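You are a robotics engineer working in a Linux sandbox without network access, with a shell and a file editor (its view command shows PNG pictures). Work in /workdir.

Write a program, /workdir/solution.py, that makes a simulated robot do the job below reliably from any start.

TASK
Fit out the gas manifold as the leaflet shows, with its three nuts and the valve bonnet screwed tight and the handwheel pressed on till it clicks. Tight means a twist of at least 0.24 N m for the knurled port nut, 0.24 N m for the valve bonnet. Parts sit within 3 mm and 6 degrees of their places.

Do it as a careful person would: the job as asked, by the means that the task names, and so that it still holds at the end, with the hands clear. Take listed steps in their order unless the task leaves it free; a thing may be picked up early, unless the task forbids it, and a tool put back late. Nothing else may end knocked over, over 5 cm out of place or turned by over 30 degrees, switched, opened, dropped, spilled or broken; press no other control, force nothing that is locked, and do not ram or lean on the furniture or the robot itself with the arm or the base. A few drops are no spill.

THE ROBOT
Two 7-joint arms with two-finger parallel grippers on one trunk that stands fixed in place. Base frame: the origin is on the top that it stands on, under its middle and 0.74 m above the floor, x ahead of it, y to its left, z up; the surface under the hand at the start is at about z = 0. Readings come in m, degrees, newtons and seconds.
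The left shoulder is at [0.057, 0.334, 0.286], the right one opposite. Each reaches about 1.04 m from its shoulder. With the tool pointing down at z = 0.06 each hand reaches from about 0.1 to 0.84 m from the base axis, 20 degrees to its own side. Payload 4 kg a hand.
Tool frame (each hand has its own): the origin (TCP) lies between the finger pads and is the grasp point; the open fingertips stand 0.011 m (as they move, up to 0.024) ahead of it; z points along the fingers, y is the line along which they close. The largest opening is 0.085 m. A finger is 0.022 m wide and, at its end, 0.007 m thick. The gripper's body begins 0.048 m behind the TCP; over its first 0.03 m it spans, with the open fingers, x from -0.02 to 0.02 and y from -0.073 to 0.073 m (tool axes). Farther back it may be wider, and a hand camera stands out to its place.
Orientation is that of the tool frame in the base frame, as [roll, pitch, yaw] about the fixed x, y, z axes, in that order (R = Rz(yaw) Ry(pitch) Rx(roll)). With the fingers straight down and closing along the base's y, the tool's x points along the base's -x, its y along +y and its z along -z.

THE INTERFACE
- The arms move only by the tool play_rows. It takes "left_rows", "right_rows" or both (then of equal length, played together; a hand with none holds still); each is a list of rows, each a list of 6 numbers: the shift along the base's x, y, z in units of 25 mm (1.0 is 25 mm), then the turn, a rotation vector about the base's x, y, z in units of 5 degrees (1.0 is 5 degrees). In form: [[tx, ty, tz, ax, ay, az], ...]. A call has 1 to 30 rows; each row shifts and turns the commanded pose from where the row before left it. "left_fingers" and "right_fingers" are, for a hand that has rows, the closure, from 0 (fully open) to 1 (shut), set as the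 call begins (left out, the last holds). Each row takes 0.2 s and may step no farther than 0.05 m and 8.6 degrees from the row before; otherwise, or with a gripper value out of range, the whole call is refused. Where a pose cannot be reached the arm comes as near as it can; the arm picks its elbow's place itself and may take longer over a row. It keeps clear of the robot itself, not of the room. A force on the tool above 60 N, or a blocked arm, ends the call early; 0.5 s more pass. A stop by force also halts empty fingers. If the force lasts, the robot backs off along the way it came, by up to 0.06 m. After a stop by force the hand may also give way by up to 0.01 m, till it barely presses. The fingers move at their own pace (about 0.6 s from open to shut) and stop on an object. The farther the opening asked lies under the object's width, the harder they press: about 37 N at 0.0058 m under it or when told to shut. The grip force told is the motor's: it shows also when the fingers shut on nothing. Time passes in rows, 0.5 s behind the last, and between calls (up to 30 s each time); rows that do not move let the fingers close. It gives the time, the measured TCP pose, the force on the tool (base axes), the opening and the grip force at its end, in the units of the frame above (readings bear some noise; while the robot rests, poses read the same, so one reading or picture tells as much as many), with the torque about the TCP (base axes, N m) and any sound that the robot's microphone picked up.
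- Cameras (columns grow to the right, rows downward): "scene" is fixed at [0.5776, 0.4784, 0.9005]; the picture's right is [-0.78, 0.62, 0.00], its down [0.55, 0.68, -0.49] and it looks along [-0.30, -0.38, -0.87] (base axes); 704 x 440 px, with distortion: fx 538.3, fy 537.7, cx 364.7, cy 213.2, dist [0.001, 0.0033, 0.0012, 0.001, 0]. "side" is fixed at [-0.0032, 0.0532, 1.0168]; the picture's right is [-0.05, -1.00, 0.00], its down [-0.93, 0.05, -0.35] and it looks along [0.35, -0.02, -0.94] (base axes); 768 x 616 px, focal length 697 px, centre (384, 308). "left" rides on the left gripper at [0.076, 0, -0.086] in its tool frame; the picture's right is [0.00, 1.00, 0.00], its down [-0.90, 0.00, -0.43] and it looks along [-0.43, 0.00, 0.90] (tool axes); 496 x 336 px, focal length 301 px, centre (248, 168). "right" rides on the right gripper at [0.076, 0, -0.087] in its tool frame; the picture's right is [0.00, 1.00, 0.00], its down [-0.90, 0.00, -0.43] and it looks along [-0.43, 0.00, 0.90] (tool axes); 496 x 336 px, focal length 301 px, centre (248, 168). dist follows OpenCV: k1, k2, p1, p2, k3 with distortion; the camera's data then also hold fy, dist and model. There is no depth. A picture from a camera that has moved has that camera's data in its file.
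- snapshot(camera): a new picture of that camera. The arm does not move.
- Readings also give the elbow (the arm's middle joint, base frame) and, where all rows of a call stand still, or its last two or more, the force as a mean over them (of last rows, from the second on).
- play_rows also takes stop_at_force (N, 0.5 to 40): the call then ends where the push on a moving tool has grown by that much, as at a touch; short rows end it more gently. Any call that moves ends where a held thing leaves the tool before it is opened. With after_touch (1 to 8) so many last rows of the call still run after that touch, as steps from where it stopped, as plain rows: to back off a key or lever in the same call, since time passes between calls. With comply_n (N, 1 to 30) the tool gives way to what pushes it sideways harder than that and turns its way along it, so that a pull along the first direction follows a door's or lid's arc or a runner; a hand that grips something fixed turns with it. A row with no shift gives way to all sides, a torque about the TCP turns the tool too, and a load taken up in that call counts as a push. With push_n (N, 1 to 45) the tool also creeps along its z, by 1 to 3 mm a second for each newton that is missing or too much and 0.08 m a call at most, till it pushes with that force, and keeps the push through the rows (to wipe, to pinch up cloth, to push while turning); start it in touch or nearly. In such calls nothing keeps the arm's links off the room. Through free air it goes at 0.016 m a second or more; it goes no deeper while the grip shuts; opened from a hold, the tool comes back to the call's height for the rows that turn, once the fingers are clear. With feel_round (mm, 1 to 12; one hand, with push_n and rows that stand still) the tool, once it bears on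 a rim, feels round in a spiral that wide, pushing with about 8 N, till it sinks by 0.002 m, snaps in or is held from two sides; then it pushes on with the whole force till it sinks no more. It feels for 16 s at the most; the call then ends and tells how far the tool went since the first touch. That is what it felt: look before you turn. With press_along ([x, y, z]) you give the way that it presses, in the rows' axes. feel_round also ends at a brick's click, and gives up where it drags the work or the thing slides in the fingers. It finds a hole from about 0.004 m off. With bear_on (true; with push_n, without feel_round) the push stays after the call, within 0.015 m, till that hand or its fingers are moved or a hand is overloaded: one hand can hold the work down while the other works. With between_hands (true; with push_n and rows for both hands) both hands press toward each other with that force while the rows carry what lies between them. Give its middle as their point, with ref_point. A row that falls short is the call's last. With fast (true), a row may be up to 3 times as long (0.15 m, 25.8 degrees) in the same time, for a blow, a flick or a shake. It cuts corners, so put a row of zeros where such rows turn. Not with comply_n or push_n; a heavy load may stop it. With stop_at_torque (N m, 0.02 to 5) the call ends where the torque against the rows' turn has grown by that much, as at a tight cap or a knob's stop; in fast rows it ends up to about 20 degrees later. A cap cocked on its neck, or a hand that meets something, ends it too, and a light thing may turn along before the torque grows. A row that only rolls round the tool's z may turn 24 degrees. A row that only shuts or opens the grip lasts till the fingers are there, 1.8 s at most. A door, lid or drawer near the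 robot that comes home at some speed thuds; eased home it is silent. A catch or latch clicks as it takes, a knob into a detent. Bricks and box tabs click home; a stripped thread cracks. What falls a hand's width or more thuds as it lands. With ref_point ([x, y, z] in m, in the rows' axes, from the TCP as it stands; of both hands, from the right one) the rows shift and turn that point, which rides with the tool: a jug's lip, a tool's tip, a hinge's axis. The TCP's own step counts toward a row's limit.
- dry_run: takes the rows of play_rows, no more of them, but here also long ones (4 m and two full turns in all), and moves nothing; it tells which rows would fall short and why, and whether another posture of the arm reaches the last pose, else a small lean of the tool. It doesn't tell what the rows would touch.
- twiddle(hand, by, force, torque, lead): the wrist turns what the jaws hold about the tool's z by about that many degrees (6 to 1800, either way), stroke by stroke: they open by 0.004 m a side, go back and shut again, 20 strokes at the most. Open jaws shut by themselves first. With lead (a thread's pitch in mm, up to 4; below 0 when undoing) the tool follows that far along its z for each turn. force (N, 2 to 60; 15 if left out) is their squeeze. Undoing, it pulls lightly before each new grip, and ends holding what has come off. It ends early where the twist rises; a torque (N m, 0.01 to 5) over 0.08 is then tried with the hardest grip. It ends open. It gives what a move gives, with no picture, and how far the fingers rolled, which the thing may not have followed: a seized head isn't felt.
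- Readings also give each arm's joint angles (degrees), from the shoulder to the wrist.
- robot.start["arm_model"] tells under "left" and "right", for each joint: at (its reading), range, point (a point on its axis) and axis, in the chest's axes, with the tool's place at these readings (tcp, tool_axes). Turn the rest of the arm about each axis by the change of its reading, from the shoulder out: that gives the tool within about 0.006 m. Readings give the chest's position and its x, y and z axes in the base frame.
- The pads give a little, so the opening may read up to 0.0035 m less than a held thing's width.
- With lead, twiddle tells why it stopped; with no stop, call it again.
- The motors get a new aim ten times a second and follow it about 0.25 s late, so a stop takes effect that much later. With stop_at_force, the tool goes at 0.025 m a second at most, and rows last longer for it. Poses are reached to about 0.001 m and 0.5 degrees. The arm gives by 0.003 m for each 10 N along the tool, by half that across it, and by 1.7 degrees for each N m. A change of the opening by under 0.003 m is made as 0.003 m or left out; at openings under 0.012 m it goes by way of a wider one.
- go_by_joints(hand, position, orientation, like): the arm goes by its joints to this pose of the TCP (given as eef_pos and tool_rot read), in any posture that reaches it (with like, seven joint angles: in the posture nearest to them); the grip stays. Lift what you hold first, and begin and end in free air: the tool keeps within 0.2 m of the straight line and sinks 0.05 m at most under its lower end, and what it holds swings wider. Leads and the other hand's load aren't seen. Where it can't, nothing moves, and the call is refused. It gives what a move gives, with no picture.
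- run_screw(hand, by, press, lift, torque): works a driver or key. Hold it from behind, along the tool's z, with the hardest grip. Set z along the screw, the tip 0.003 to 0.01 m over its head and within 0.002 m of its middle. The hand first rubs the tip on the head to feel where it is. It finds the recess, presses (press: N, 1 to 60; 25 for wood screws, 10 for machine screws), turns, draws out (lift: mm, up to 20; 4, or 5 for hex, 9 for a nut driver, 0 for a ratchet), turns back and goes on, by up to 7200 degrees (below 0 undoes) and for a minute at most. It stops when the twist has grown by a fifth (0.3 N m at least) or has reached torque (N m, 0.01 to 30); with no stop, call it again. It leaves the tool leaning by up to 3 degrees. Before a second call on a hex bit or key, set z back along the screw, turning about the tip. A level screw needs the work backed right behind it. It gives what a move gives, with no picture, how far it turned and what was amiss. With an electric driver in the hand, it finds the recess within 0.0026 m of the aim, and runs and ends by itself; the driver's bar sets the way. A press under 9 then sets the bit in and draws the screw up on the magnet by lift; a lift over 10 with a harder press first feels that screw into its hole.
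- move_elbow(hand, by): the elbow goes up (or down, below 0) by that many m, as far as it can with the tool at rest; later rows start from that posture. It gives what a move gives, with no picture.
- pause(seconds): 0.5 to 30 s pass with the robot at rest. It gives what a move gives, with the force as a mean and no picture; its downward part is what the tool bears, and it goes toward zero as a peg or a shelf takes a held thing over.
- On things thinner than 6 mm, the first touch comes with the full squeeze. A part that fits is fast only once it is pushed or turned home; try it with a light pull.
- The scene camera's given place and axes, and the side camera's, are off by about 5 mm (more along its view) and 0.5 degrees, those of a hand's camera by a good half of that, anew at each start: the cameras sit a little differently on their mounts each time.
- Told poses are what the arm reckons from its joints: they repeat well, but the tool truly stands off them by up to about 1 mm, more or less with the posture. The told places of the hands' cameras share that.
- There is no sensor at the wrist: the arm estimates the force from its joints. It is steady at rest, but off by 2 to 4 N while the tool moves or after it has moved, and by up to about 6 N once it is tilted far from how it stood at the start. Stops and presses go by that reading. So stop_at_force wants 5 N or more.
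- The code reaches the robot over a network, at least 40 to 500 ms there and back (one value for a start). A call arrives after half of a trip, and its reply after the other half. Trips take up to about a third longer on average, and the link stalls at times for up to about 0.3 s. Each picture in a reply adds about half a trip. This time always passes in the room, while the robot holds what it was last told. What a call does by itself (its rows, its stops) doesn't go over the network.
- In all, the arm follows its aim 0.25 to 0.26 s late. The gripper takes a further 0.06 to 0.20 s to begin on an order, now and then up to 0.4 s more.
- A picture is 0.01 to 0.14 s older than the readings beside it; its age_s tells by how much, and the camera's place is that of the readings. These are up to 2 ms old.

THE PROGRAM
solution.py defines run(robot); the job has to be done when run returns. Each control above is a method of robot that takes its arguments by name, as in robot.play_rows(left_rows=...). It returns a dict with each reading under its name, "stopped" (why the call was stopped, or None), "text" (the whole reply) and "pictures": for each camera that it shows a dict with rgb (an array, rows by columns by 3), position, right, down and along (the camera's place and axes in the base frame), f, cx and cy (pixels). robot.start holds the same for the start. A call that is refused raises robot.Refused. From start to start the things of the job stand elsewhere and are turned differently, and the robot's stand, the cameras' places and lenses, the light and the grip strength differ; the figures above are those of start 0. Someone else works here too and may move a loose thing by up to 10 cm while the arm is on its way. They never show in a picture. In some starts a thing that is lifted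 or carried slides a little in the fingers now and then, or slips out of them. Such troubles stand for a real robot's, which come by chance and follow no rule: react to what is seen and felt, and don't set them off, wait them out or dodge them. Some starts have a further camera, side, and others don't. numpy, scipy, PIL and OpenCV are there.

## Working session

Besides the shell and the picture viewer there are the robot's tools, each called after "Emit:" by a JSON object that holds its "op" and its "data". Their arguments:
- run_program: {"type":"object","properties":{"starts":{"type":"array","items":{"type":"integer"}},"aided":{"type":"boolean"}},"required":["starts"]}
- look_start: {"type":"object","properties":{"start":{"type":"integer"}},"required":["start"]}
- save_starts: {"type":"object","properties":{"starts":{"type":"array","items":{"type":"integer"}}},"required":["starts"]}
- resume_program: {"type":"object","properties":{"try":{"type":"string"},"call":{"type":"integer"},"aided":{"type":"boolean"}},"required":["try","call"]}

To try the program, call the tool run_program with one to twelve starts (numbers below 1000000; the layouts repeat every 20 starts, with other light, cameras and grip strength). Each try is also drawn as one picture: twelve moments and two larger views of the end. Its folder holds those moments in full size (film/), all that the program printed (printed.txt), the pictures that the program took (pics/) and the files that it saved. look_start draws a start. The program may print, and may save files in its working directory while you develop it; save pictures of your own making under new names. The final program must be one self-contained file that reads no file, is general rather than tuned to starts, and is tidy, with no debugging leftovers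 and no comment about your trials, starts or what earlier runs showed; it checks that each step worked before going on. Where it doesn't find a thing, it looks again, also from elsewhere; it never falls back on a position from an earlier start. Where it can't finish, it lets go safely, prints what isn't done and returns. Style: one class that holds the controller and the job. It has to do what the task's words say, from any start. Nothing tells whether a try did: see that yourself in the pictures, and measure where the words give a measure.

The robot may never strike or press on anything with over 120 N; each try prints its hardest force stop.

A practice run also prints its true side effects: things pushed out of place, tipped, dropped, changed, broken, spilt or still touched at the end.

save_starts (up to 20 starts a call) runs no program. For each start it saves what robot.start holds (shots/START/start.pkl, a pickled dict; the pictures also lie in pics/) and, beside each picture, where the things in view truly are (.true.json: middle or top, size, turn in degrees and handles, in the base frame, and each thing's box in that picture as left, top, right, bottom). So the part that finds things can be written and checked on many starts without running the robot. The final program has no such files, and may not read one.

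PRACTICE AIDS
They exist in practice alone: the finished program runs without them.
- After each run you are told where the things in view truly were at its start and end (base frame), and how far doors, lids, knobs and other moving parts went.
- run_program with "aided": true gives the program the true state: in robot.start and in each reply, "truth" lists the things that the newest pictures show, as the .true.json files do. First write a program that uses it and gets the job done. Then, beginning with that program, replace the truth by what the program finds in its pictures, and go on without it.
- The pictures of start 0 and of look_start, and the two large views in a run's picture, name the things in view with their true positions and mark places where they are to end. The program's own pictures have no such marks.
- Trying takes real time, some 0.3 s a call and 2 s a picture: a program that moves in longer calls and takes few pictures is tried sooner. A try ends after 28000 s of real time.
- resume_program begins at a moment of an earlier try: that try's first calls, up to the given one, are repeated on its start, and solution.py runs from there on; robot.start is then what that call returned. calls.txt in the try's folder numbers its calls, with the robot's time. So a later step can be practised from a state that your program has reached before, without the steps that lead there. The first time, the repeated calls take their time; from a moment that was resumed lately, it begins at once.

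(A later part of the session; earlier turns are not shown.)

```bash
cd /workdir && cat src/00_head.py src/50_job.py
```

```text
"""Fit out the gas manifold: rings, ferrules, tubes, nuts, poppet, bonnet and handwheel.

Everything is found with the two hand cameras, by fitting models of the round parts to the edges
in the pictures.  Lengths are in metres and angles in degrees.  A tool pose is the array
(x, y, z, heading, pitch): the fingers point down, tipped by pitch about their closing line and
then turned by heading about the vertical.  A body is a kind of thing with a centre and an axis.
A step that fails raises RuntimeError; the job then tidies up and tries that part again.
"""
import collections
import contextlib
import itertools
from types import SimpleNamespace

import cv2
import numpy as np
from scipy.spatial.transform import Rotation

UP = np.array([0.0, 0.0, 1.0])

# The robot.
SIDE = {"left": 1, "right": -1}
OTHER = {"left": "right", "right": "left"}
SHOULDER = {"left": np.array([0.06, 0.33, 0.286]), "right": np.array([0.06, -0.33, 0.286])}
READY = {hand: np.array([0.39, 0.40 * side, 0.21, 50.0 * side, 0.0]) for hand, side in SIDE.items()}
UPPER_ARM, FOREARM, WRIST_TO_TCP = 0.4208, 0.3143, 0.31
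JOINT_LOW = np.array([-150, 1, -1, 20, -120, 10, -167])
JOINT_HIGH = np.array([150, 110, 1, 143, 120, 113, 167])
MAST = [((-0.11, -0.05, 0.0), (0.05, 0.05, 0.8)), ((0.0, -0.03, 0.07), (0.088, 0.03, 0.115))]
FULL_OPENING = 0.085
HALF_PAD = 0.011
CAMERA_PLACE = np.array([0.0763, 0.0, -0.0861])
CAMERA_AXES = np.array([[0.0, 1.0, 0.0], [-0.9027, 0.0, -0.4303], [-0.4303, 0.0, 0.9027]])
STILL = [0.0] * 6
BACK_OFF, LIFT = 0.045, 0.035
# How much wider than a part the fingers are opened to go round it, and where there is little room.
WIDE, NARROW = 0.014, 0.006
PITCHES = range(-45, 61, 5)

# Edge fitting; step and noise are in pixels, a score is the mean strength of the edges met.
EDGE_STEP = 0.5
EDGE_NOISE = 1.5
GOOD_SCORE, FAIR_SCORE = 0.36, 0.25
FIRST_LOOK = (0.36, -0.03)
# The tool's heading and pitch, the slant of the view and its place along the manifold.
CALIBRATION_VIEWS = ((0, -15, 35, 0.0), (0, 15, 0, -0.1), (0, 15, 0, 0.1), (90, 0, 20, 0.0),
                     (180, 0, 20, 0.05), (180, 25, 0, -0.05))
# Where a target may lie in a picture, right and down from its middle, clear of the fingers.
PICTURE_PLACES = (*itertools.product((-0.45, 0.0, 0.45), (-0.34, -0.12)), (0.0, 0.1))
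# Distance and slant of the views: for the first look round, and for each search in turn.
OVERVIEW, SEARCH_VIEWS = (0.32, 0), ((0.24, 0), (0.23, 30), (0.20, 15), (0.24, 42))

# The kit, in the frame of the manifold: origin on the bench under its middle, y along it.
PORT_TOP = 0.098
PORTS = {"GAS": 0.12, "PROBE": 0.04, "BLANK": -0.04, "VENT": -0.12}
PEGS = [(-0.055, 0.23, 0.021), (-0.055, 0.285, 0.021), (-0.055, 0.34, 0.021)]
RACK_HOLES = [(0.045, 0.238, 0.049), (0.045, 0.29, 0.049), (0.045, 0.342, 0.049)]
BOARD = ((-0.21, -0.39, 0.0), (0.12, 0.39, 0.01))
LABEL = ((-0.21, -0.075, 0.01), (-0.19, 0.075, 0.01))
PLATE = ((-0.05, -0.17, 0.0), (0.05, 0.17, 0.022))
SADDLES = [((-0.024, y - 0.0105, 0.0), (0.024, y + 0.0105, 0.052)) for y in (-0.08, 0.08)]
PIPE_RADIUS, PIPE_HEIGHT, PIPE_END = 0.0205, 0.054, 0.177
RACK = ((0.03, 0.215, 0.0), (0.06, 0.37, 0.03))
LEAFLET = ((0.125, -0.215, 0.0), (0.30, 0.215, 0.28))
SHELF = ((0.19, -1.0, 0.42), (0.5, 1.0, 0.8))
WORK_AREA = ((-0.31, -0.5, -1.0), (0.24, 0.52, 1.0))
WALLS = [((0.32, -1.0, 0.0), (0.5, 1.0, 1.0)), ((-0.6, 0.70, 0.0), (0.5, 1.0, 1.0)),
         ((-0.6, 0.65, 0.42), (0.5, 1.0, 1.0))]  # the last leaves the elbow room to swing

# The leaflet's steps, in order.
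TUBES = {"GAS": "copper pipe", "PROBE": "ceramic tube", "BLANK": "blanking rod"}
STEPS = ([("ring", port) for port in TUBES] + [("ferrule", port) for port in TUBES]
         + [(tube, port) for port, tube in TUBES.items()] + [("nut", port) for port in TUBES]
         + [("poppet", "VENT"), ("bonnet", "VENT"), ("handwheel", "VENT")])
SCATTERED = ("ferrule", "nut", "poppet", "bonnet", "handwheel")
THREADED = ("nut", "bonnet")
THREAD_TURN, STROKE = 1080, 280
TIGHT = 0.28
# Sideways steps, along the tool's x and y, at which a tube is tried on its ferrule.
HOPS = 0.0013 * np.array([(-1, 0), (1, 0), (0, 1), (0, -1), (-2, 0), (2, 0),
                          (-1.2, 1), (-1.2, -1), (1.2, 1), (1.2, -1)])
# How far a held part is sought from where it was grasped: its swing and its slide in mm.
SLIPS = ((0, 4), (0, 16), *itertools.product((-4, 4, -10, 10, -20, 20, -36, 36), (10,)))
TRIES = 16


def unit(vector):
    return vector / np.maximum(np.linalg.norm(vector, axis=-1, keepdims=True), 1e-12)


def dot(first, second):
    return (first * second).sum(-1)


def wrap(degrees):
    return (degrees + 180) % 360 - 180


def tilt_of(axis):
    return np.degrees(np.arccos(np.clip(axis[..., 2], -1, 1)))


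def about(axis, degrees):
    return Rotation.from_rotvec(np.asarray(axis) * degrees, degrees=True).as_matrix()


def combinations(*ranges):
    return np.array(list(itertools.product(*ranges)), float)


def grid(reach, step, heights=(0.0,)):
    """Shifts on a level square grid, repeated at the given heights."""
    line = np.arange(-reach, reach + step / 2, step)
    return combinations(line, line, heights)


def star(*lengths):
    """Level shifts of the given lengths in all directions."""
    angles = np.radians(np.arange(0, 360, 22.5))
    return np.concatenate([length * np.c_[np.cos(angles), np.sin(angles), 0 * angles]
                           for length in lengths])


def cross_axes(axis):
    """Two unit vectors at right angles to the axis and to each other."""
    first = unit(np.cross(axis, (1.0, 0.0, 0.0) if abs(axis[0]) < 0.9 else (0.0, 1.0, 0.0)))
    return first, np.cross(axis, first)


def corners(box):
    return combinations(*zip(*box))


def box_distance(points, box):
    low, high = np.array(box)
    beyond = np.maximum(low - points, points - high)
    return np.linalg.norm(np.maximum(beyond, 0), axis=-1) + np.minimum(beyond.max(axis=-1), 0)


def tool_axes(poses):
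    """Columns: the tool's x, y and z in the base frame."""
    return Rotation.from_euler("ZY", poses[..., 3:], degrees=True).as_matrix() * (-1, 1, -1)


def shifted(poses, shift):
    moved = np.array(poses, float)
    moved[..., :3] += shift
    return moved


def backed_off(poses):
    return shifted(poses, -BACK_OFF * tool_axes(poses)[..., 2])


def poses_placing(tool_point, places, angles):
    """The poses with these headings and pitches that bring a point of the tool to the places."""
    poses = np.concatenate([np.zeros(np.shape(angles)[:-1] + (3,)), angles], axis=-1)
    return shifted(poses, places - dot(tool_axes(poses), np.asarray(tool_point)[..., None, :]))


def between(start, end, step, turn):
    """Evenly spaced poses after start, up to end."""
    count = max(np.linalg.norm((end - start)[:3]) / step, np.linalg.norm((end - start)[3:]) / turn)
    return np.linspace(start, end, max(int(np.ceil(count)), 1) + 1)[1:]


def posture(hand, poses):
    """Joint angles and elbow place of an arm that takes the poses with its elbow highest."""
    mirror = np.array([1, SIDE[hand], 1])
    axes = tool_axes(poses)
    tool_x, tool_z = axes[..., 0] * mirror, axes[..., 2] * mirror
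    span = poses[..., :3] * mirror - WRIST_TO_TCP * tool_z - SHOULDER["left"]
    length, out = np.linalg.norm(span, axis=-1), unit(span * (1, 1, 0))
    bend = np.arccos(np.clip((length ** 2 - UPPER_ARM ** 2 - FOREARM ** 2)
                             / (2 * UPPER_ARM * FOREARM), -1, 1))
    lean = (np.arccos(span[..., 2] / length)
            - np.arctan2(FOREARM * np.sin(bend), UPPER_ARM + FOREARM * np.cos(bend)))
    upper, fore, under = (np.sin(angle)[..., None] * out + np.cos(angle)[..., None] * UP
                          for angle in (lean, lean + bend, lean + bend + np.pi / 2))
    hinge = unit(np.cross(fore, tool_z))
    joints = [-np.arctan2(out[..., 1], out[..., 0]), lean, 0 * lean, bend,
              np.arctan2(dot(tool_z, np.cross(UP, out)), dot(tool_z, under)),
              np.arccos(np.clip(dot(tool_z, fore), -1, 1)),
              np.arctan2(-dot(tool_x, hinge), -dot(tool_x, np.cross(hinge, tool_z)))]
    return np.degrees(np.stack(joints, axis=-1)), (SHOULDER["left"] + UPPER_ARM * upper) * mirror


def tip_reach(opening):
    """How far the fingertips stand ahead of the TCP at an opening."""
    swing = 0.0376 - (FULL_OPENING - opening) / 2
    return 0.011 + 0.97 * (np.sqrt(0.0571 ** 2 - swing ** 2) - 0.043)


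def tool_balls(opening):
    """Balls (x, y, z, radius) that cover the fingers, the gripper and the wrist."""
    pad, tip = opening / 2, tip_reach(opening)
    quarter = [(0.0105, pad + 0.0005, tip - 0.0005, 0.0005),
               (0.0105, pad + 0.007, tip - 0.0005, 0.0005),
               (0.0, pad + 0.0035, tip - 0.0035, 0.0035), (0.006, pad + 0.006, tip - 0.011, 0.006),
               (0.0, pad + 0.013, tip - 0.024, 0.013), (0.0, pad + 0.018, tip - 0.045, 0.018),
               (0.0, 0.05, -0.06, 0.024), (0.0, 0.02, -0.07, 0.022), (0.0, 0.0, -0.095, 0.046)]
    balls = [np.multiply(ball, (x, y, 1, 1)) for ball in quarter for x in (1, -1) for y in (1, -1)]
    balls += [(0.0, 0.0, z, 0.05) for z in np.linspace(-0.14, -WRIST_TO_TCP, 5)]
    for y in (1, -1):
        balls += [(0.081, 0.01 * y, -0.092, 0.031), (0.05, 0.028 * y, -0.165, 0.026),
                  (-0.052, 0.008 * y, -0.09, 0.026)]
    return np.unique(np.array(balls) + 0.0, axis=0)


def arm_balls(hand, poses, opening):
    """Centres and radii of balls that cover an arm from its elbow on, at each of the poses."""
    balls, axes = tool_balls(opening), tool_axes(poses)
    wrist, elbow = poses[:, :3] - WRIST_TO_TCP * axes[..., 2], posture(hand, poses)[1]
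    centres = np.concatenate([poses[:, None, :3] + balls[:, :3] @ axes.transpose(0, 2, 1),
                              np.linspace(elbow, wrist, 4, endpoint=False, axis=1)], axis=1)
    return centres, np.r_[balls[:, 3], 0.09, 0.075, 0.065, 0.06]


    # ------------------------------------------------------------------ fitting

    def bring_to(self, hand, port):
        """Carry the held part to just above what it goes on; gives the pose that would seat it."""
        stack, held = self.stack(port), self.held[hand]
        guide = max(stack, key=lambda thing: thing.centre[2] + thing.shape.top)
        entry = guide.centre + guide.shape.top * UP
        rise = entry[2] - held.shape.foot - held.shape.rest
        seated, gaps = self.seating_poses(hand, held, port)
        back = -tool_axes(seated)[..., 0] * (1, 1, 0)
        for share in (0.3, 0.6, 1.0):
            aside = shifted(seated, (rise + 0.018) * UP + 0.04 * share * back)
            gaps = np.minimum(gaps, self.clearance(hand, aside, held.width, held) - 0.002)
        cost = self.effort(hand, aside) - 400 * np.minimum(gaps, 0.012)
        if not any(gaps[index] > 0 and self.travel(hand, aside[index]) for index in cost.argsort()):
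            raise RuntimeError(f"there is no way to the {port} port")
        view = self.snap(hand)
        seen = self.measure_held(hand, view)
        found = self.relocate([view], guide, 0.003, [*(t for t in stack if t is not guide), seen])
        self.log("  guide", guide.kind, found.centre - guide.centre, found.score)  # DEV
        if found.score < FAIR_SCORE:
            guide.checked = False
            raise RuntimeError(f"the {guide.kind} does not show at the {port} port")
        entry = entry + found.centre - guide.centre
        self.take_up_pose(hand)
        entering = poses_placing(held.centre + held.shape.foot * held.axis, entry,
                                 np.r_[self.aim[hand][3], self.upright_pitch(held)])
        above = shifted(entering, max(0.004, PORT_TOP + 0.002 - self.lowest(hand, entering)) * UP)
        across = np.r_[above[:2], max(above[2], self.aim[hand][2]), above[3:]]
        self.go(hand, across, above, step=0.012)
        self.line_up(hand, above[:3])
        self.log("  above", self.position(hand) - above[:3], self.check_line(hand, port))  # DEV
        return shifted(entering, -rise * UP)

    def insert(self, hand, port):
        """Lower the held part into its place and let go of it."""
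        kind = self.held[hand].kind
        for _ in range(3):
            seated = self.bring_to(hand, port)
            start = self.aim[hand]
            if self.lower(hand, seated):
                break
            self.go(hand, np.r_[self.aim[hand][:2], start[2] + 0.008, start[3:]], step=0.008)
        else:
            self.stack(port)[-1].checked = False
            raise RuntimeError(f"the {kind} does not go into place at the {port} port")
        left = self.let_go(hand)
        self.fitted[port].append(body(kind, np.r_[left.centre[:2], left.shape.rest]))

    def lower(self, hand, seated):
        """Go down to the pose that seats the held part, feeling for the way; True once there."""
        def short():
            return self.position(hand)[2] - seated[2]

        kind = self.held[hand].kind
        if kind == "ring":
            self.touch_down(hand, self.lowest(hand, self.aim[hand]) - PORT_TOP - 0.001)
            self.line_up(hand, seated[:3])
            self.log("  down", self.check_line(hand, None))  # DEV
            return True
        self.touch_down(hand, short() + 0.002)
        self.log("  down", short(), self.reading[hand + "_wrist_force"], self.check_line(hand, None))  # DEV
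        if kind in TUBES.values() and short() > 0.03:
            if not self.hop_round(hand):
                return False
            self.touch_down(hand, short() + 0.002)
        self.check_hold(hand)
        if short() > 0.003:
            self.feel_round(hand)
            self.touch_down(hand, max(short(), 0) + 0.002)
            self.log("  felt", short(), self.check_line(hand, None))  # DEV
        return short() < 0.003

    def hop_round(self, hand):
        """Try a tube at places round about, lifted between them so as not to tip the ferrule."""
        clear = shifted(self.aim[hand], 0.004 * UP)
        for hop in HOPS @ tool_axes(np.r_[clear[:4], 0])[:, :2].T:
            self.go(hand, np.r_[self.aim[hand][:2], clear[2:]], shifted(clear, hop))
            self.line_up(hand, clear[:3] + hop)
            self.touch_down(hand, 0.012, 6.0, 0.0015)
            self.log("  hop", hop, self.position(hand) - clear[:3], self.check_line(hand, None))  # DEV
            if self.position(hand)[2] < clear[2] - 0.0085:
                return True
        return False

    def feel_round(self, hand):
        self.command("play_rows", **{hand + "_rows": [STILL] * 3}, push_n=10.0, feel_round=3.0,
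                     press_along=[0.0, 0.0, -1.0])
        self.log("  feel", str(self.reading["stopped"])[:80])  # DEV
        self.take_up_pose(hand)
        self.check_hold(hand)

    def press_on(self, hand, thing):
        """Push the handwheel down its stem with the shut fingertips, and listen for the click."""
        above = np.r_[thing.centre[:2], thing.centre[2] + thing.shape.top + tip_reach(0.0) + 0.01,
                      self.aim[hand][3], 0]
        self.set_fingers(hand, 0.0)
        if not self.travel(hand, above):
            raise RuntimeError("there is no way to the handwheel")
        self.touch_down(hand, 0.036, 34.0)
        thing.clicked = any(sound in self.reading["text"] for sound in ("snap", "click"))
        self.go(hand, shifted(above, 0.02 * UP), step=0.012)

    def screw_tight(self, hand, thing):
        """Run a nut or the bonnet down its thread and tighten it with a measured twist."""
        form, width = thing.shape, 2 * thing.shape.radius
        pose = np.r_[thing.centre[:2], form.seat + form.foot - 0.002 + tip_reach(width), 0, 0]
        pose[3] = SIDE[hand] * posture(hand, pose)[0][6] + STROKE / 2
        self.set_fingers(hand, width + 0.012)
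        if not self.travel(hand, shifted(pose, BACK_OFF * UP)):
            raise RuntimeError(f"there is no way to the {thing.kind}")
        pose[3] = self.aim[hand][3]
        loose = thing.centre[2] - form.seat
        self.go(hand, shifted(pose, loose * UP), step=0.004, stop_at_force=8.0)
        twist = 0.0
        for _ in range(9):
            if thing.centre[2] > form.seat:
                self.stroke(hand, thing, pose)
            else:
                twist = self.tighten(hand, thing, pose)
                if twist >= TIGHT:
                    break
                if twist < TIGHT * 0.6:
                    self.stroke(hand, thing, pose)
        self.go(hand, shifted(self.aim[hand], BACK_OFF * UP), step=0.012)
        if twist < TIGHT:
            raise RuntimeError(f"the {thing.kind} does not get tight")

    def roll_to(self, hand, heading):
        return self.play(hand, [np.r_[self.aim[hand][:3], heading, self.aim[hand][4]]], turn=22.0)

    def stroke(self, hand, thing, pose):
        """Turn a threaded part by a roll of the wrist, in a light grip that slips at the end."""
        form, width = thing.shape, 2 * thing.shape.radius
        self.roll_to(hand, pose[3])
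        self.go(hand, shifted(pose, (thing.centre[2] - form.seat) * UP))
        self.line_up(hand, pose[:3])
        self.set_fingers(hand, width - 0.002)
        self.roll_to(hand, pose[3] - STROKE)
        self.log("  stroke", self.position(hand), self.reading[hand + "_wrist_force"], self.reading[hand + "_torque"][2], self.reading[hand + "_grip_force"], self.reading[hand + "_joint angles"], self.check_line(hand, None, thing))  # DEV
        self.set_fingers(hand, width + 0.012)
        sunk = (form.rest - form.seat) * STROKE / THREAD_TURN
        thing.centre[2] = max(form.seat, thing.centre[2] - sunk)

    def tighten(self, hand, thing, pose):
        """A slow turn with the hardest grip, which slips at a safe twist; gives that twist."""
        def twists(steps):
            for _ in range(steps):
                self.play(hand, [self.aim[hand] - (0, 0, 0, 5, 0)])
                yield self.reading[hand + "_torque"][2]

        width = 2 * thing.shape.radius
        self.roll_to(hand, pose[3] - STROKE + 70)
        self.line_up(hand, pose[:3])
        free = list(twists(3))
        self.set_fingers(hand, width - 0.008)
        gripped = list(twists(8))
        self.set_fingers(hand, width + 0.012)
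        self.log("  tighten", free, gripped, self.check_line(hand, None, thing))  # DEV
        return np.mean(sorted(gripped)[-3:]) - np.mean(free)

    def verify(self, hand, port):
        """Look at the part last put on a port: whether it shows, and whether it sits right."""
        *beneath, thing = self.stack(port)
        kind, slants, reach, tilt_limit = thing.kind, (20, 35), 0.004, 6.0
        if kind == "ring":  # its outline merges with its mirror image in the bore
            kind, slants, reach, tilt_limit = "ring's hole", (12, 20), 0.002, 13.0
        expected = body(kind, np.r_[beneath[0].centre[:2], thing.shape.seat])
        self.set_fingers(hand, FULL_OPENING)
        target, views = expected.centre + thing.shape.top * UP / 2, []
        for slant in slants:
            views.append(self.look(hand, target, 0.17, slant, views))
        shifts = grid(reach, 0.0005, np.arange(-4, 8) * 0.001)
        rough = body(kind, expected.centre + self.best_shift(views, [expected], shifts, beneath)[0])
        found = self.refine(views, rough, 0.002, 0.6 * tilt_limit, beneath)
        aside = (found.centre - expected.centre) * (1, 1, 0)
        high = found.centre[2] - thing.shape.seat
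        self.log("verify", thing.kind, port, aside[:2], high, tilt_of(found.axis), found.score, self.check(found))  # DEV
        shows = found.score > (GOOD_SCORE if thing.kind == "ring" else FAIR_SCORE)
        if not (shows and abs(high) < 0.0026 and tilt_of(found.axis) < tilt_limit
                and np.linalg.norm(aside) < (0.0025 if kind == "ferrule" else reach + 0.0015)):
            return shows, False
        thing.centre = expected.centre
        if kind in THREADED:  # the manifold slides a little while they are turned
            self.place_kit(self.kit_origin + aside, self.kit_yaw)
        return True, True

    def square_up(self, hand, port, take_off=False):
        """Close the fingers on the part last put on a port, from two sides in turn, to centre it.

        Over a ring they slide on the port's rim and sweep in whatever of it stands out.  With
        take_off they lift the part off the port instead.  Gives whether they met it.
        """
        seat, *_, thing = self.stack(port)
        width = 2 * thing.shape.radius
        if thing.kind == "ring":
            tips, wide, narrow = PORT_TOP - 0.0025, width + 0.003, width - 0.005
        else:
            tips = max(thing.centre[2] + thing.shape.pinch, PORT_TOP + 0.001)
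            wide, narrow = width + 0.016, width - 0.003
        pose = np.r_[seat.centre[:2], tips + tip_reach(width), self.aim[hand][3], 0]
        self.set_fingers(hand, wide)
        for _ in range(2):
            pose[3] += SIDE[hand] * np.copysign(90, posture(hand, pose)[0][6])
            if not self.travel(hand, shifted(pose, BACK_OFF * UP)):
                raise RuntimeError(f"there is no way to the {port} port")
            self.line_up(hand, pose[:3])
            self.touch_down(hand, self.position(hand)[2] - pose[2])
            self.set_fingers(hand, narrow)
            met = self.opening(hand) > width - 0.0015
            self.log("  square up", met, self.opening(hand), self.position(hand) - pose[:3], self.reading[hand + "_wrist_force"], self.check_line(hand, None, thing))  # DEV
            if met and take_off:
                self.held[hand] = self.in_tool(thing, self.position(hand), tool_axes(pose),
                                               self.opening(hand))
                self.go(hand, shifted(self.aim[hand], BACK_OFF * UP), step=0.003, stop_at_force=8.0)
                break
            if met:
                self.touch_down(hand, 0.004)
            self.set_fingers(hand, wide)
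            self.go(hand, shifted(self.aim[hand], BACK_OFF * UP), step=0.012)
        return met

    def fell_into_place(self, hand, kind, port):
        """Whether a part that slipped from the fingers over its port has dropped onto it."""
        seat, lost = self.port(port).centre, self.last_seen.get(kind, np.zeros(3))
        if lost[2] < PORT_TOP or apart(lost, seat) > 0.04:
            return False
        self.last_seen[kind] = lost * (1, 1, 0)
        self.fitted[port].append(body(kind, np.r_[seat[:2], SHAPES[kind].rest]))
        there = False
        try:
            self.use(hand)
            there = self.square_up(hand, port)
            if kind == "ring":
                there = self.verify(hand, port)[0]
        finally:
            if not there:
                self.fitted[port].pop()
        self.log("fell into place", there)  # DEV
        return there

    def fit(self, kind, port):
        """Carry out one step of the leaflet, or go on with it where it was left."""
        stack, hand = self.fitted[port], self.hands_for(self.port(port).centre)[0]
        self.empty_hands()
        if not (stack and stack[-1].kind == kind or self.fell_into_place(hand, kind, port)):
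            hand = self.fetch(kind, port)
            self.insert(hand, port)
        self.use(hand)
        thing = stack[-1]
        for last in (False, False, True):
            if kind == "ring":
                self.square_up(hand, port)
            elif kind in THREADED:
                self.screw_tight(hand, thing)
            elif kind == "handwheel" and not thing.clicked:
                self.press_on(hand, thing)
            there, sits_right = self.verify(hand, port)
            thing.checked = sits_right and (thing.clicked or kind != "handwheel")
            if thing.checked:
                return
            take_off = last and not (sits_right or thing.clicked or kind in (*THREADED, "ring"))
            if kind != "ring":
                there = self.square_up(hand, port, take_off)
            if take_off or not there:
                self.last_seen[kind] = stack.pop().centre * (1, 1, 0)
                break
        raise RuntimeError(f"the {kind} does not sit right at the {port} port")

    def to_do(self):
        return [(kind, port) for kind, port in STEPS
                if not any(thing.kind == kind and thing.checked for thing in self.fitted[port])]

    def recover(self):
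        """After a failed step: rise into free air, look at the kit and put down what is held."""
        for hand in SIDE:
            here = self.aim[hand]
            if self.clearance(hand, here[None], self.opening(hand), self.held[hand])[0] < 0.01:
                self.play(hand, [shifted(here, 0.04 * UP)], step=0.004, stop_at_force=15.0)
        if len(self.calibrated) == len(SIDE):
            with contextlib.suppress(RuntimeError):
                self.check_kit()
        with contextlib.suppress(RuntimeError):
            self.empty_hands()

    def attempt(self, action, *arguments):
        """Try something once; True if it worked.  Raises only when it has failed many times."""
        try:
            action(*arguments)
        except RuntimeError as trouble:
            self.log("TROUBLE", trouble)  # DEV
            self.recover()
            self.failures[action.__name__, arguments] += 1
            if self.failures[action.__name__, arguments] >= TRIES:
                raise
            return False
        return True

    def prepare(self):
        for hand in SIDE:
            self.make_ready(hand)
        self.calibrated.clear()
        self.find_manifold(FIRST_LOOK)
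        self.bench_frame = self.kit_origin, self.kit_yaw
        frames = [self.calibrate(hand) for hand in SIDE]
        self.bench_frame = tuple(np.mean(values, axis=0) for values in zip(*frames))
        self.place_kit(*self.bench_frame)

    def run(self):
        try:
            for action in (self.prepare, self.take_inventory):
                while not self.attempt(action):
                    continue
            while self.to_do():
                self.log("STEP", self.to_do()[0])  # DEV
                self.attempt(self.fit, *self.to_do()[0])
        except RuntimeError as trouble:
            print(f"Stopped: {trouble}.")
            print("Not done:", ", ".join(f"{kind} at {port}" for kind, port in self.to_do()))
        else:
            print("The manifold is fitted out.")
        for hand in SIDE:
            if not self.attempt(self.park, hand):
                self.attempt(self.park, hand)


def run(robot):
    ManifoldJob(robot).run()
```

```bash
cd /workdir && cat src/10_shapes.py src/15_motion.py
```

```text
def shape(outline, creases=(), colour=None, unseen=(), seat=0.0, pinch=0.0, sinks=0.0):
    """A solid of revolution from its section, given in mm as (radius, height) counter-clockwise.

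    The corners listed in creases show as edges even against the thing itself; those in unseen
    never do.  For a part, seat is the height of its centre when fitted, sinks how far above that
    it is let go, and pinch how far above its centre the fingertips go.
    """
    section = np.array(outline, float) / 1000
    sides = np.roll(section, -1, axis=0) - section
    filled = cv2.fillPoly(np.zeros((400, 120), np.uint8),
                          [np.round(section * 4000 + (0, 200)).astype(np.int32)], 1)
    thick = section[section[:, 0] > 0.9 * section[:, 0].max(), 1]
    return SimpleNamespace(
        section=section, normals=unit(sides[:, ::-1] * (1, -1)), creases=creases, unseen=unseen,
        colour=colour, solid=cv2.erode(filled, np.ones((3, 3))) > 0,
        radius=section[:, 0].max(), foot=section[:, 1].min(), top=section[:, 1].max(),
        barrel=np.arange(thick.min(), thick.max(), 0.0005),
        seat=seat, rest=seat + sinks, pinch=pinch)


def tube(bore, colour):
    return shape([(bore, -38.6), (5.85, -38.6), (5.85, 38.6), (bore, 38.6)], (0, 1, 2, 3), colour,
                 seat=0.111, pinch=0.012)


CORD = [(8.0 + 1.5 * np.cos(angle), 1.5 * np.sin(angle)) for angle in np.radians(range(0, 360, 30))]
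SHAPES = {
    "arm base": shape([(0, -170), (48, -170), (48, 170), (0, 170)]),
    "peg": shape([(0, -11), (8, -11), (8, -2), (5.4, -2), (5.4, 3), (0, 3)]),
    "bare spot": shape([(0, -40), (6, -40), (6, -39), (0, -39)]),
    "rack hole": shape([(6.5, -39), (15, -39), (15, -19), (6.5, -19)]),
    "port": shape([(6.3, -40), (13.2, -40), (13.2, -12), (13.2, -0.1), (10.3, -0.3), (10.3, -6),
                   (6.3, -6)], (3, 4, 6), unseen=(0, 1, 2)),
    "vent": shape([(7.25, -40), (13.2, -40), (13.2, -12), (13.2, -0.1), (7.25, -0.3)], (3, 4),
                  "brass", unseen=(0, 1, 2)),
    "ring": shape(CORD, (), "green", seat=0.094, pinch=-0.003, sinks=0.008),
    "ring's hole": shape(CORD, (), "green", unseen=(9, 10, 11, 0, 1, 2, 3)),
    "ferrule": shape([(6.2, -6.4), (9.75, -6.3), (9.75, 6.5), (6.2, 6.6)], (0, 1, 2, 3), "brass",
                     seat=0.103, pinch=-0.002),
    "copper pipe": tube(4.6, "copper"),
    "ceramic tube": tube(4.0, "white"),
    "blanking rod": tube(0.0, "black"),
    "nut": shape([(14.4, -11.7), (17.75, -11.7), (17.75, 11.4), (6.3, 11.8), (6.3, 6.5),
                  (14.4, 6.5)], (0, 1, 2, 3), seat=0.102, pinch=-0.008, sinks=0.0045),
    "poppet": shape([(0, -13), (6.9, -13), (6.9, 13.1), (0, 13.1)], (1, 2), "blue",
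                    seat=0.0955, pinch=0.0045),
    "bonnet": shape([(14.4, -20.6), (17.75, -20.6), (17.75, 2.4), (7.9, 2.4), (7.9, 8.8), (4, 8.8),
                     (4, 20.5), (0, 20.5), (0, -1), (14.4, -1)], (0, 1, 2, 4, 6), "brass",
                    seat=0.110, pinch=-0.016, sinks=0.0045),
    "handwheel": shape([(4.2, -8.8), (16, -8.8), (20, -5.5), (20.6, 8.8), (0, 8.8), (0, 3),
                        (4.2, 3)], (0, 3), "red", seat=0.128, pinch=-0.005, sinks=0.002),
}
EITHER_WAY_UP = ("ring", "ferrule", "poppet", *TUBES.values())


def body(kind, centre, axis=UP, stand=None):
    """A thing somewhere; stand is the peg, rack hole or spot where it is kept upright, if any."""
    return SimpleNamespace(kind=kind, shape=SHAPES[kind], centre=np.array(centre, float),
                           axis=unit(np.array(axis, float)), stand=stand, score=0.0, missed=0,
                           clicked=False, checked=False)


def radius_and_height(thing, points):
    offset = points - thing.centre
    height = offset @ thing.axis
    return np.sqrt(np.maximum(dot(offset, offset) - height ** 2, 0)), height


def inside(thing, points):
    radius, height = radius_and_height(thing, points)
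    rows = np.clip(np.round(height * 4000) + 200, 0, 399).astype(int)
    return thing.shape.solid[rows, np.minimum(np.round(radius * 4000), 119).astype(int)]


def body_distance(points, thing):
    """Distance from the points to the cylinder round a thing."""
    form = thing.shape
    return box_distance(np.stack(radius_and_height(thing, points), axis=-1),
                        ((-form.radius, form.foot), (form.radius, form.top)))


def rim_points(thing):
    """Points round the corners of a thing's section and along its barrel."""
    first, second = cross_axes(thing.axis)
    circles = [*thing.shape.section, *((thing.shape.radius, z) for z in thing.shape.barrel[50::26])]
    out = np.array([np.cos(angle) * first + np.sin(angle) * second
                    for angle in np.radians(np.arange(0, 360, 45))])
    return np.concatenate([thing.centre + radius * out + height * thing.axis
                           for radius, height in circles])


def resting_height(form, tilt):
    """How high the centre of a thing that leans by tilt stands above its lowest point."""
    angle = np.radians(tilt)
    return (form.section @ (abs(np.sin(angle)), -np.cos(angle))).max(axis=0) + 0.0004


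def apart(first, second):
    """Level distance between points."""
    return np.linalg.norm(first[..., :2] - second[..., :2], axis=-1)


class ManifoldJob:
    """Moves the two arms, reads their cameras and fits the parts in the leaflet's order."""

    def __init__(self, robot):
        self.robot = robot
        self.reading = robot.start
        self.aim, self.aim_axes = dict(READY), {}
        for hand in SIDE:
            self.take_up_pose(hand)
        self.held = dict.fromkeys(SIDE)  # bodies in the tool frame
        self.mount = {hand: np.zeros(6) for hand in SIDE}  # shift and turn of each camera
        self.white = {hand: np.ones(3, np.float32) for hand in SIDE}
        self.calibrated = set()
        self.kit_origin, self.kit_yaw = None, 0.0
        self.bench_frame = None  # the kit's origin and yaw when it was first found
        self.loose = []
        self.full_holes = list(RACK_HOLES)
        self.fitted = {port: [] for port in PORTS}
        self.last_seen = {}
        self.failed_grasps = []
        self.searches = collections.Counter()
        self.failures = collections.Counter()

    # ------------------------------------------------------------------ moving

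    def command(self, control, **arguments):
        try:
            self.reading = getattr(self.robot, control)(**arguments)
        except self.robot.Refused as refusal:
            raise RuntimeError(f"{control} was refused: {refusal}") from refusal
        return self.reading

    def opening(self, hand):
        return self.reading[hand + "_opening"]

    def position(self, hand):
        return np.array(self.reading[hand + "_eef_pos"], float)

    def orientation(self, hand):
        angles = self.reading[hand + "_tool_rot"]
        return Rotation.from_euler("xyz", angles, degrees=True).as_matrix()

    def take_up_pose(self, hand):
        """Count further moves from where the tool is measured to be."""
        axes = self.aim_axes[hand] = self.orientation(hand)
        heading = np.degrees(np.arctan2(-axes[0, 1], axes[1, 1]))
        pitch = np.degrees(np.arctan2(axes[2, 0], -axes[2, 2]))
        before = self.aim[hand][3]
        self.aim[hand] = np.r_[self.position(hand), before + wrap(heading - before), pitch]

    def play(self, hand, poses, step=0.03, turn=7.0, **options):
        """Move in straight legs through the poses; False if the arm did not get there."""
        start = self.aim[hand]
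        points = [start]
        for pose in poses:
            points += [*between(points[-1], pose, step, turn), pose]
        points = np.array(points)
        axes = Rotation.from_matrix(np.concatenate([[self.aim_axes[hand]], tool_axes(points)]))
        rows = np.hstack([np.diff(points[:, :3], axis=0, prepend=[start[:3]]) / 0.025,
                          (axes[1:] * axes[:-1].inv()).as_rotvec(degrees=True) / 5]).tolist()
        if np.abs(rows[0]).max() < 1e-6:
            del rows[0]
        for first in range(0, len(rows), 30):
            reply = self.command("play_rows", **{hand + "_rows": rows[first:first + 30]}, **options)
            if reply["stopped"]:
                break
        twisted = Rotation.from_matrix(self.orientation(hand)) * axes[-1].inv()
        if (reply["stopped"] or twisted.magnitude() > np.radians(2.0)
                or np.linalg.norm(self.position(hand) - points[-1, :3]) > 0.004):
            self.log("  play short", hand, points[-1], self.position(hand), bool(reply["stopped"]), [t[:150] for t in reply["text"].split("\n") if "reach" in t], reply[hand + "_joint angles"])  # DEV
            self.take_up_pose(hand)
            return False
        self.aim[hand], self.aim_axes[hand] = points[-1], axes[-1].as_matrix()
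        return True

    def go(self, hand, *poses, **options):
        there = self.play(hand, poses, **options)
        if not there and not self.reading["stopped"]:
            near = np.linalg.norm(self.position(hand) - poses[-1][:3]) < 0.015
            there = near and self.play(hand, poses[-1:], **options)
        if not there:
            self.check_hold(hand)
            raise RuntimeError(f"the {hand} arm stopped short: {self.reading['stopped']}")

    def line_up(self, hand, place):
        """Correct the tool's level position till it is measured to be over a place."""
        for _ in range(3):
            miss = (place - self.position(hand)) * (1, 1, 0)
            if np.linalg.norm(miss) < 0.0005:
                return
            self.go(hand, shifted(self.aim[hand], 0.8 * miss))
            self.aim[hand][:2] = self.position(hand)[:2]

    def touch_down(self, hand, depth, force=8.0, step=0.003):
        """Go straight down by depth at the most; True if something stopped the tool."""
        start = self.aim[hand]
        if self.play(hand, [shifted(start, -depth * UP)], step=step, stop_at_force=force):
            return False
        self.aim[hand] = np.r_[start[:2], self.aim[hand][2], start[3:]]
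        self.aim_axes[hand] = tool_axes(start)
        return True

    def set_fingers(self, hand, opening):
        closure = float(np.clip(1 - opening / FULL_OPENING, 0, 1))
        self.command("play_rows", **{hand + "_rows": [STILL] * 2, hand + "_fingers": closure})

    def travel(self, hand, goal):
        """Go to a pose round whatever is in the way; False if there is no way."""
        self.take_up_pose(hand)
        for other_moved in (False, True):
            path = self.route(hand, self.aim[hand], goal, self.opening(hand), self.held[hand])
            if path is not None:
                break
            if other_moved or not self.park(OTHER[hand]):
                return False
        self.follow(hand, path)
        return True

    def follow(self, hand, path):
        """Go along a path in parts, since the elbow sinks sideways while the arm turns."""
        path = [self.aim[hand], *path]
        poses = np.concatenate([path[:1]] + [between(*leg, 0.12, 45.0)
                                             for leg in zip(path, path[1:])])
        angles = np.c_[poses[:, 3], 2 * posture(hand, poses)[0][:, 0]]
        turned = np.abs(np.diff(angles, axis=0)).sum(axis=1).cumsum()
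        for part in np.split(poses[1:], np.flatnonzero(np.diff(turned // 110)) + 1):
            self.go(hand, *part)
            self.raise_elbow(hand)

    def raise_elbow(self, hand):
        elbow = np.array(self.reading[hand + "_elbow"])
        highest = posture(hand, self.aim[hand])[1]
        if np.linalg.norm(elbow - highest) > 0.07:
            self.command("move_elbow", hand=hand, by=float(highest[2] - elbow[2]) + 0.08)
            self.log("  elbow", hand, elbow, highest, self.reading[hand + "_elbow"], self.position(hand) - self.aim[hand][:3])  # DEV

    def make_ready(self, hand):
        """Bring an arm that is in free air to its ready pose, with every joint unwound."""
        turn = Rotation.from_matrix(tool_axes(READY[hand])).as_euler("xyz", degrees=True)
        self.command("go_by_joints", hand=hand, position=READY[hand][:3].tolist(),
                     orientation=turn.tolist(), like=posture(hand, READY[hand])[0].tolist())
        self.take_up_pose(hand)
        self.log("ready", hand, self.aim[hand], self.reading[hand + "_joint angles"])  # DEV

    def park(self, hand):
        """Take a hand out of the other's way; False if it is there already or cannot go."""
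        if np.linalg.norm(self.aim[hand][:3] - READY[hand][:3]) < 0.01:
            return False
        self.take_up_pose(hand)
        path = self.route(hand, self.aim[hand], READY[hand], self.opening(hand), self.held[hand])
        if path is None:
            return False
        self.follow(hand, path)
        wound = self.reading[hand + "_joint angles"] - posture(hand, READY[hand])[0]
        if np.abs(wound).max() > 20:
            self.log("wound", hand, wound)  # DEV
            self.make_ready(hand)
        return True

    def use(self, hand):
        self.park(OTHER[hand])

    # ------------------------------------------------------------------ keeping clear

    def kit_point(self, points):
        return self.kit_origin + np.asarray(points) @ about(UP, self.kit_yaw).T

    def kit_coordinates(self, points):
        return (points - self.kit_origin) @ about(UP, self.kit_yaw)

    def bench_coordinates(self, points):
        origin, yaw = self.bench_frame
        return (points - origin) @ about(UP, yaw)

    def place_kit(self, origin, yaw):
        """Take the kit to lie here, with all that has been fitted to it."""
        self.kit_origin, self.kit_yaw = origin, yaw
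        for name, parts in self.fitted.items():
            for part in parts:
                part.centre = np.r_[self.port(name).centre[:2], part.centre[2]]

    def port(self, name):
        place = self.kit_point((0, PORTS[name], PORT_TOP))
        return body("vent" if name == "VENT" else "port", place)

    def stack(self, name):
        """A port and what has been fitted to it."""
        return [self.port(name)] + self.fitted[name]

    def landmarks(self):
        """The widest thing of each stack, which is what shows from above."""
        return [max(self.stack(name), key=lambda thing: thing.shape.radius) for name in PORTS]

    def floor_height(self, point):
        local = self.kit_coordinates(point)
        return max([0.0] + [box[1][2] for box in (BOARD, PLATE)
                            if box_distance(local * (1, 1, 0), box) < 0.001])

    def room(self, points, without=()):
        """Distance from each point to the nearest known thing, the moving arms aside."""
        gaps = [points[..., 2]] + [box_distance(points, box) for box in MAST]
        things = [body("arm base", shoulder * (1, 1, 0.6)) for shoulder in SHOULDER.values()]
        if self.bench_frame is not None:
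            local = self.kit_coordinates(points)
            gaps += [box_distance(local, box) for box in (BOARD, PLATE, RACK, *SADDLES)]
            x, y, z = np.moveaxis(local, -1, 0)
            gaps.append(np.maximum(np.hypot(x, z - PIPE_HEIGHT) - PIPE_RADIUS, abs(y) - PIPE_END))
            local = self.bench_coordinates(points)
            gaps += [box_distance(local, box) for box in (SHELF, *WALLS)]
            foot, top = np.array(LEAFLET)
            face = unit(np.array([foot[2] - top[2], 0, top[0] - foot[0]]))
            gaps.append(np.maximum(box_distance(local, LEAFLET), (local - foot) @ face))
            things += [body("peg", self.kit_point(peg)) for peg in PEGS]
            things += [body("blanking rod", place) for place in map(self.kit_point, self.full_holes)
                       if all(apart(place, other.centre) > 0.008 for other in without)]
            things += self.loose + [thing for name in PORTS for thing in self.stack(name)]
        gap = np.min(gaps, axis=0)
        for thing in things:
            if not any(thing is other for other in without):
                near = apart(points, thing.centre) < gap + 0.05
                gap[near] = np.minimum(gap[near], body_distance(points[near], thing))
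        return gap

    def clearance(self, hand, poses, opening, held=None, without=(), other_at=None):
        """How far an arm and its load keep from everything at each pose; -1 where out of reach."""
        joints = posture(hand, poses)[0]
        reached = ((joints >= JOINT_LOW) & (joints <= JOINT_HIGH)).all(axis=1)
        gaps = np.full(len(poses), -1.0)
        if not reached.any():
            return gaps
        poses = poses[reached]
        centres, radii = arm_balls(hand, poses, opening)
        if held is not None:
            load = poses[:, None, :3] + rim_points(held) @ tool_axes(poses).transpose(0, 2, 1)
            centres = np.concatenate([centres, load], axis=1)
            radii = np.r_[radii, np.zeros(load.shape[1])]
        gap = self.room(centres, without)
        other = OTHER[hand]
        other_pose = self.aim[other] if other_at is None else other_at
        other_centres, other_radii = arm_balls(other, other_pose[None], FULL_OPENING)
        upper_arm = np.linspace(SHOULDER[other], posture(other, other_pose)[1], 6)
        for centre, radius in [*zip(other_centres[0], other_radii), *zip(upper_arm, [0.06] * 6)]:
            if radius > 0.015:
                gap = np.minimum(gap, np.linalg.norm(centres - centre, axis=-1) - radius - 0.015)
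        gaps[reached] = (gap - radii).min(axis=1)
        return gaps

    def leeway(self, hand, poses, opening, without=()):
        """The clearance that an empty hand has once the other is parked."""
        return self.clearance(hand, poses, opening, None, without, READY[OTHER[hand]])

    @staticmethod
    def simple_paths(hand, start, goal):
        """Paths that rise, cross over and come down again, the shortest first."""
        def raised(pose, height):
            return np.r_[pose[:2], max(pose[2], height), pose[3:]]

        def length(path):
            legs = np.diff(path, axis=0) * (1, 1, 1, 0.003, 0.003)
            return np.linalg.norm(legs, axis=1).sum() + 0.02 * len(path)

        paths = []
        for turns, height in itertools.product((0, 360, -360), (0.0, 0.09, 0.13, 0.17, 0.21, 0.25)):
            end = np.r_[goal[:3], start[3] + wrap(goal[3] - start[3]) + turns, goal[4]]
            rise, drop, middle = raised(start, height), raised(end, height), (start + end) / 2
            outward = unit((middle[:3] - SHOULDER[hand]) * (1, 1, 0))
            detour = np.r_[SHOULDER[hand][:2] + 0.36 * outward[:2], max(height, 0.13), middle[3], 0]
            for vias in ([], [detour], [np.r_[drop[:3], rise[3:]]], [np.r_[rise[:3], drop[3:]]]):
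                path = [start]
                for pose in (rise, *vias, drop, end):
                    if np.abs(pose - path[-1]).max() > 1e-6:
                        path.append(pose)
                paths.append(path)
        return sorted(paths, key=length)

    def route(self, hand, start, goal, opening, held, without=(), other_at=None):
        """A clear path from start to goal, or None.

        The room that it has to leave grows with the distance from its ends.  Failing such a path,
        it may rise or sink close beside something.
        """
        def gaps(poses):
            return self.clearance(hand, np.array(poses), opening, held, without, other_at)

        start_gap, goal_gap = gaps([start, goal])
        if goal_gap < 0:
            return None
        narrow = None
        for path in self.simple_paths(hand, start, goal):
            poses = np.concatenate([[start]] + [between(*leg, 0.008, 5.0)
                                                for leg in zip(path, path[1:])])
            from_start, from_goal = (np.linalg.norm(poses[:, :3] - end[:3], axis=1)
                                     for end in (start, goal))
            margins = [np.minimum(start_gap + 0.2 * from_start, goal_gap + 0.2 * from_goal),
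                       np.minimum(min(start_gap, 0.004) + 0.2 * apart(poses, start),
                                  min(goal_gap, 0.004) + 0.2 * apart(poses, goal))]
            needed = np.minimum(np.array(margins) - 0.001, 0.015)
            leaving = (from_start < 0.03) & (np.abs(poses[:, 3:] - start[3:]).max(axis=1) < 12)
            needed = np.where(leaving, -1 if start_gap < 0 else needed, np.maximum(needed, 0))
            roomy, passable = (gaps(poses) >= needed).all(axis=1)
            if roomy:
                return path[1:] or [start]
            if passable and narrow is None:
                narrow = path[1:]
        return narrow

    def effort(self, hand, poses):
        """A measure of how far the poses are from where a hand is."""
        here = self.aim[hand]
        roll = posture(hand, poses)[0][:, 6] - posture(hand, here)[0][6]
        return (np.linalg.norm(poses[:, :3] - here[:3], axis=1) / 0.1 + np.abs(roll) / 70
                + np.abs(poses[:, 4] - here[4]) / 40)

    @staticmethod
    def hands_for(point):
        """The nearer hand, and then the other unless it would have to reach round the trunk."""
        near, far = sorted(SIDE, key=lambda hand: apart(point, SHOULDER[hand]))
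        ahead, across = np.abs(point - SHOULDER[far])[:2]
        return [near, far] if across < 2 * ahead else [near]
```

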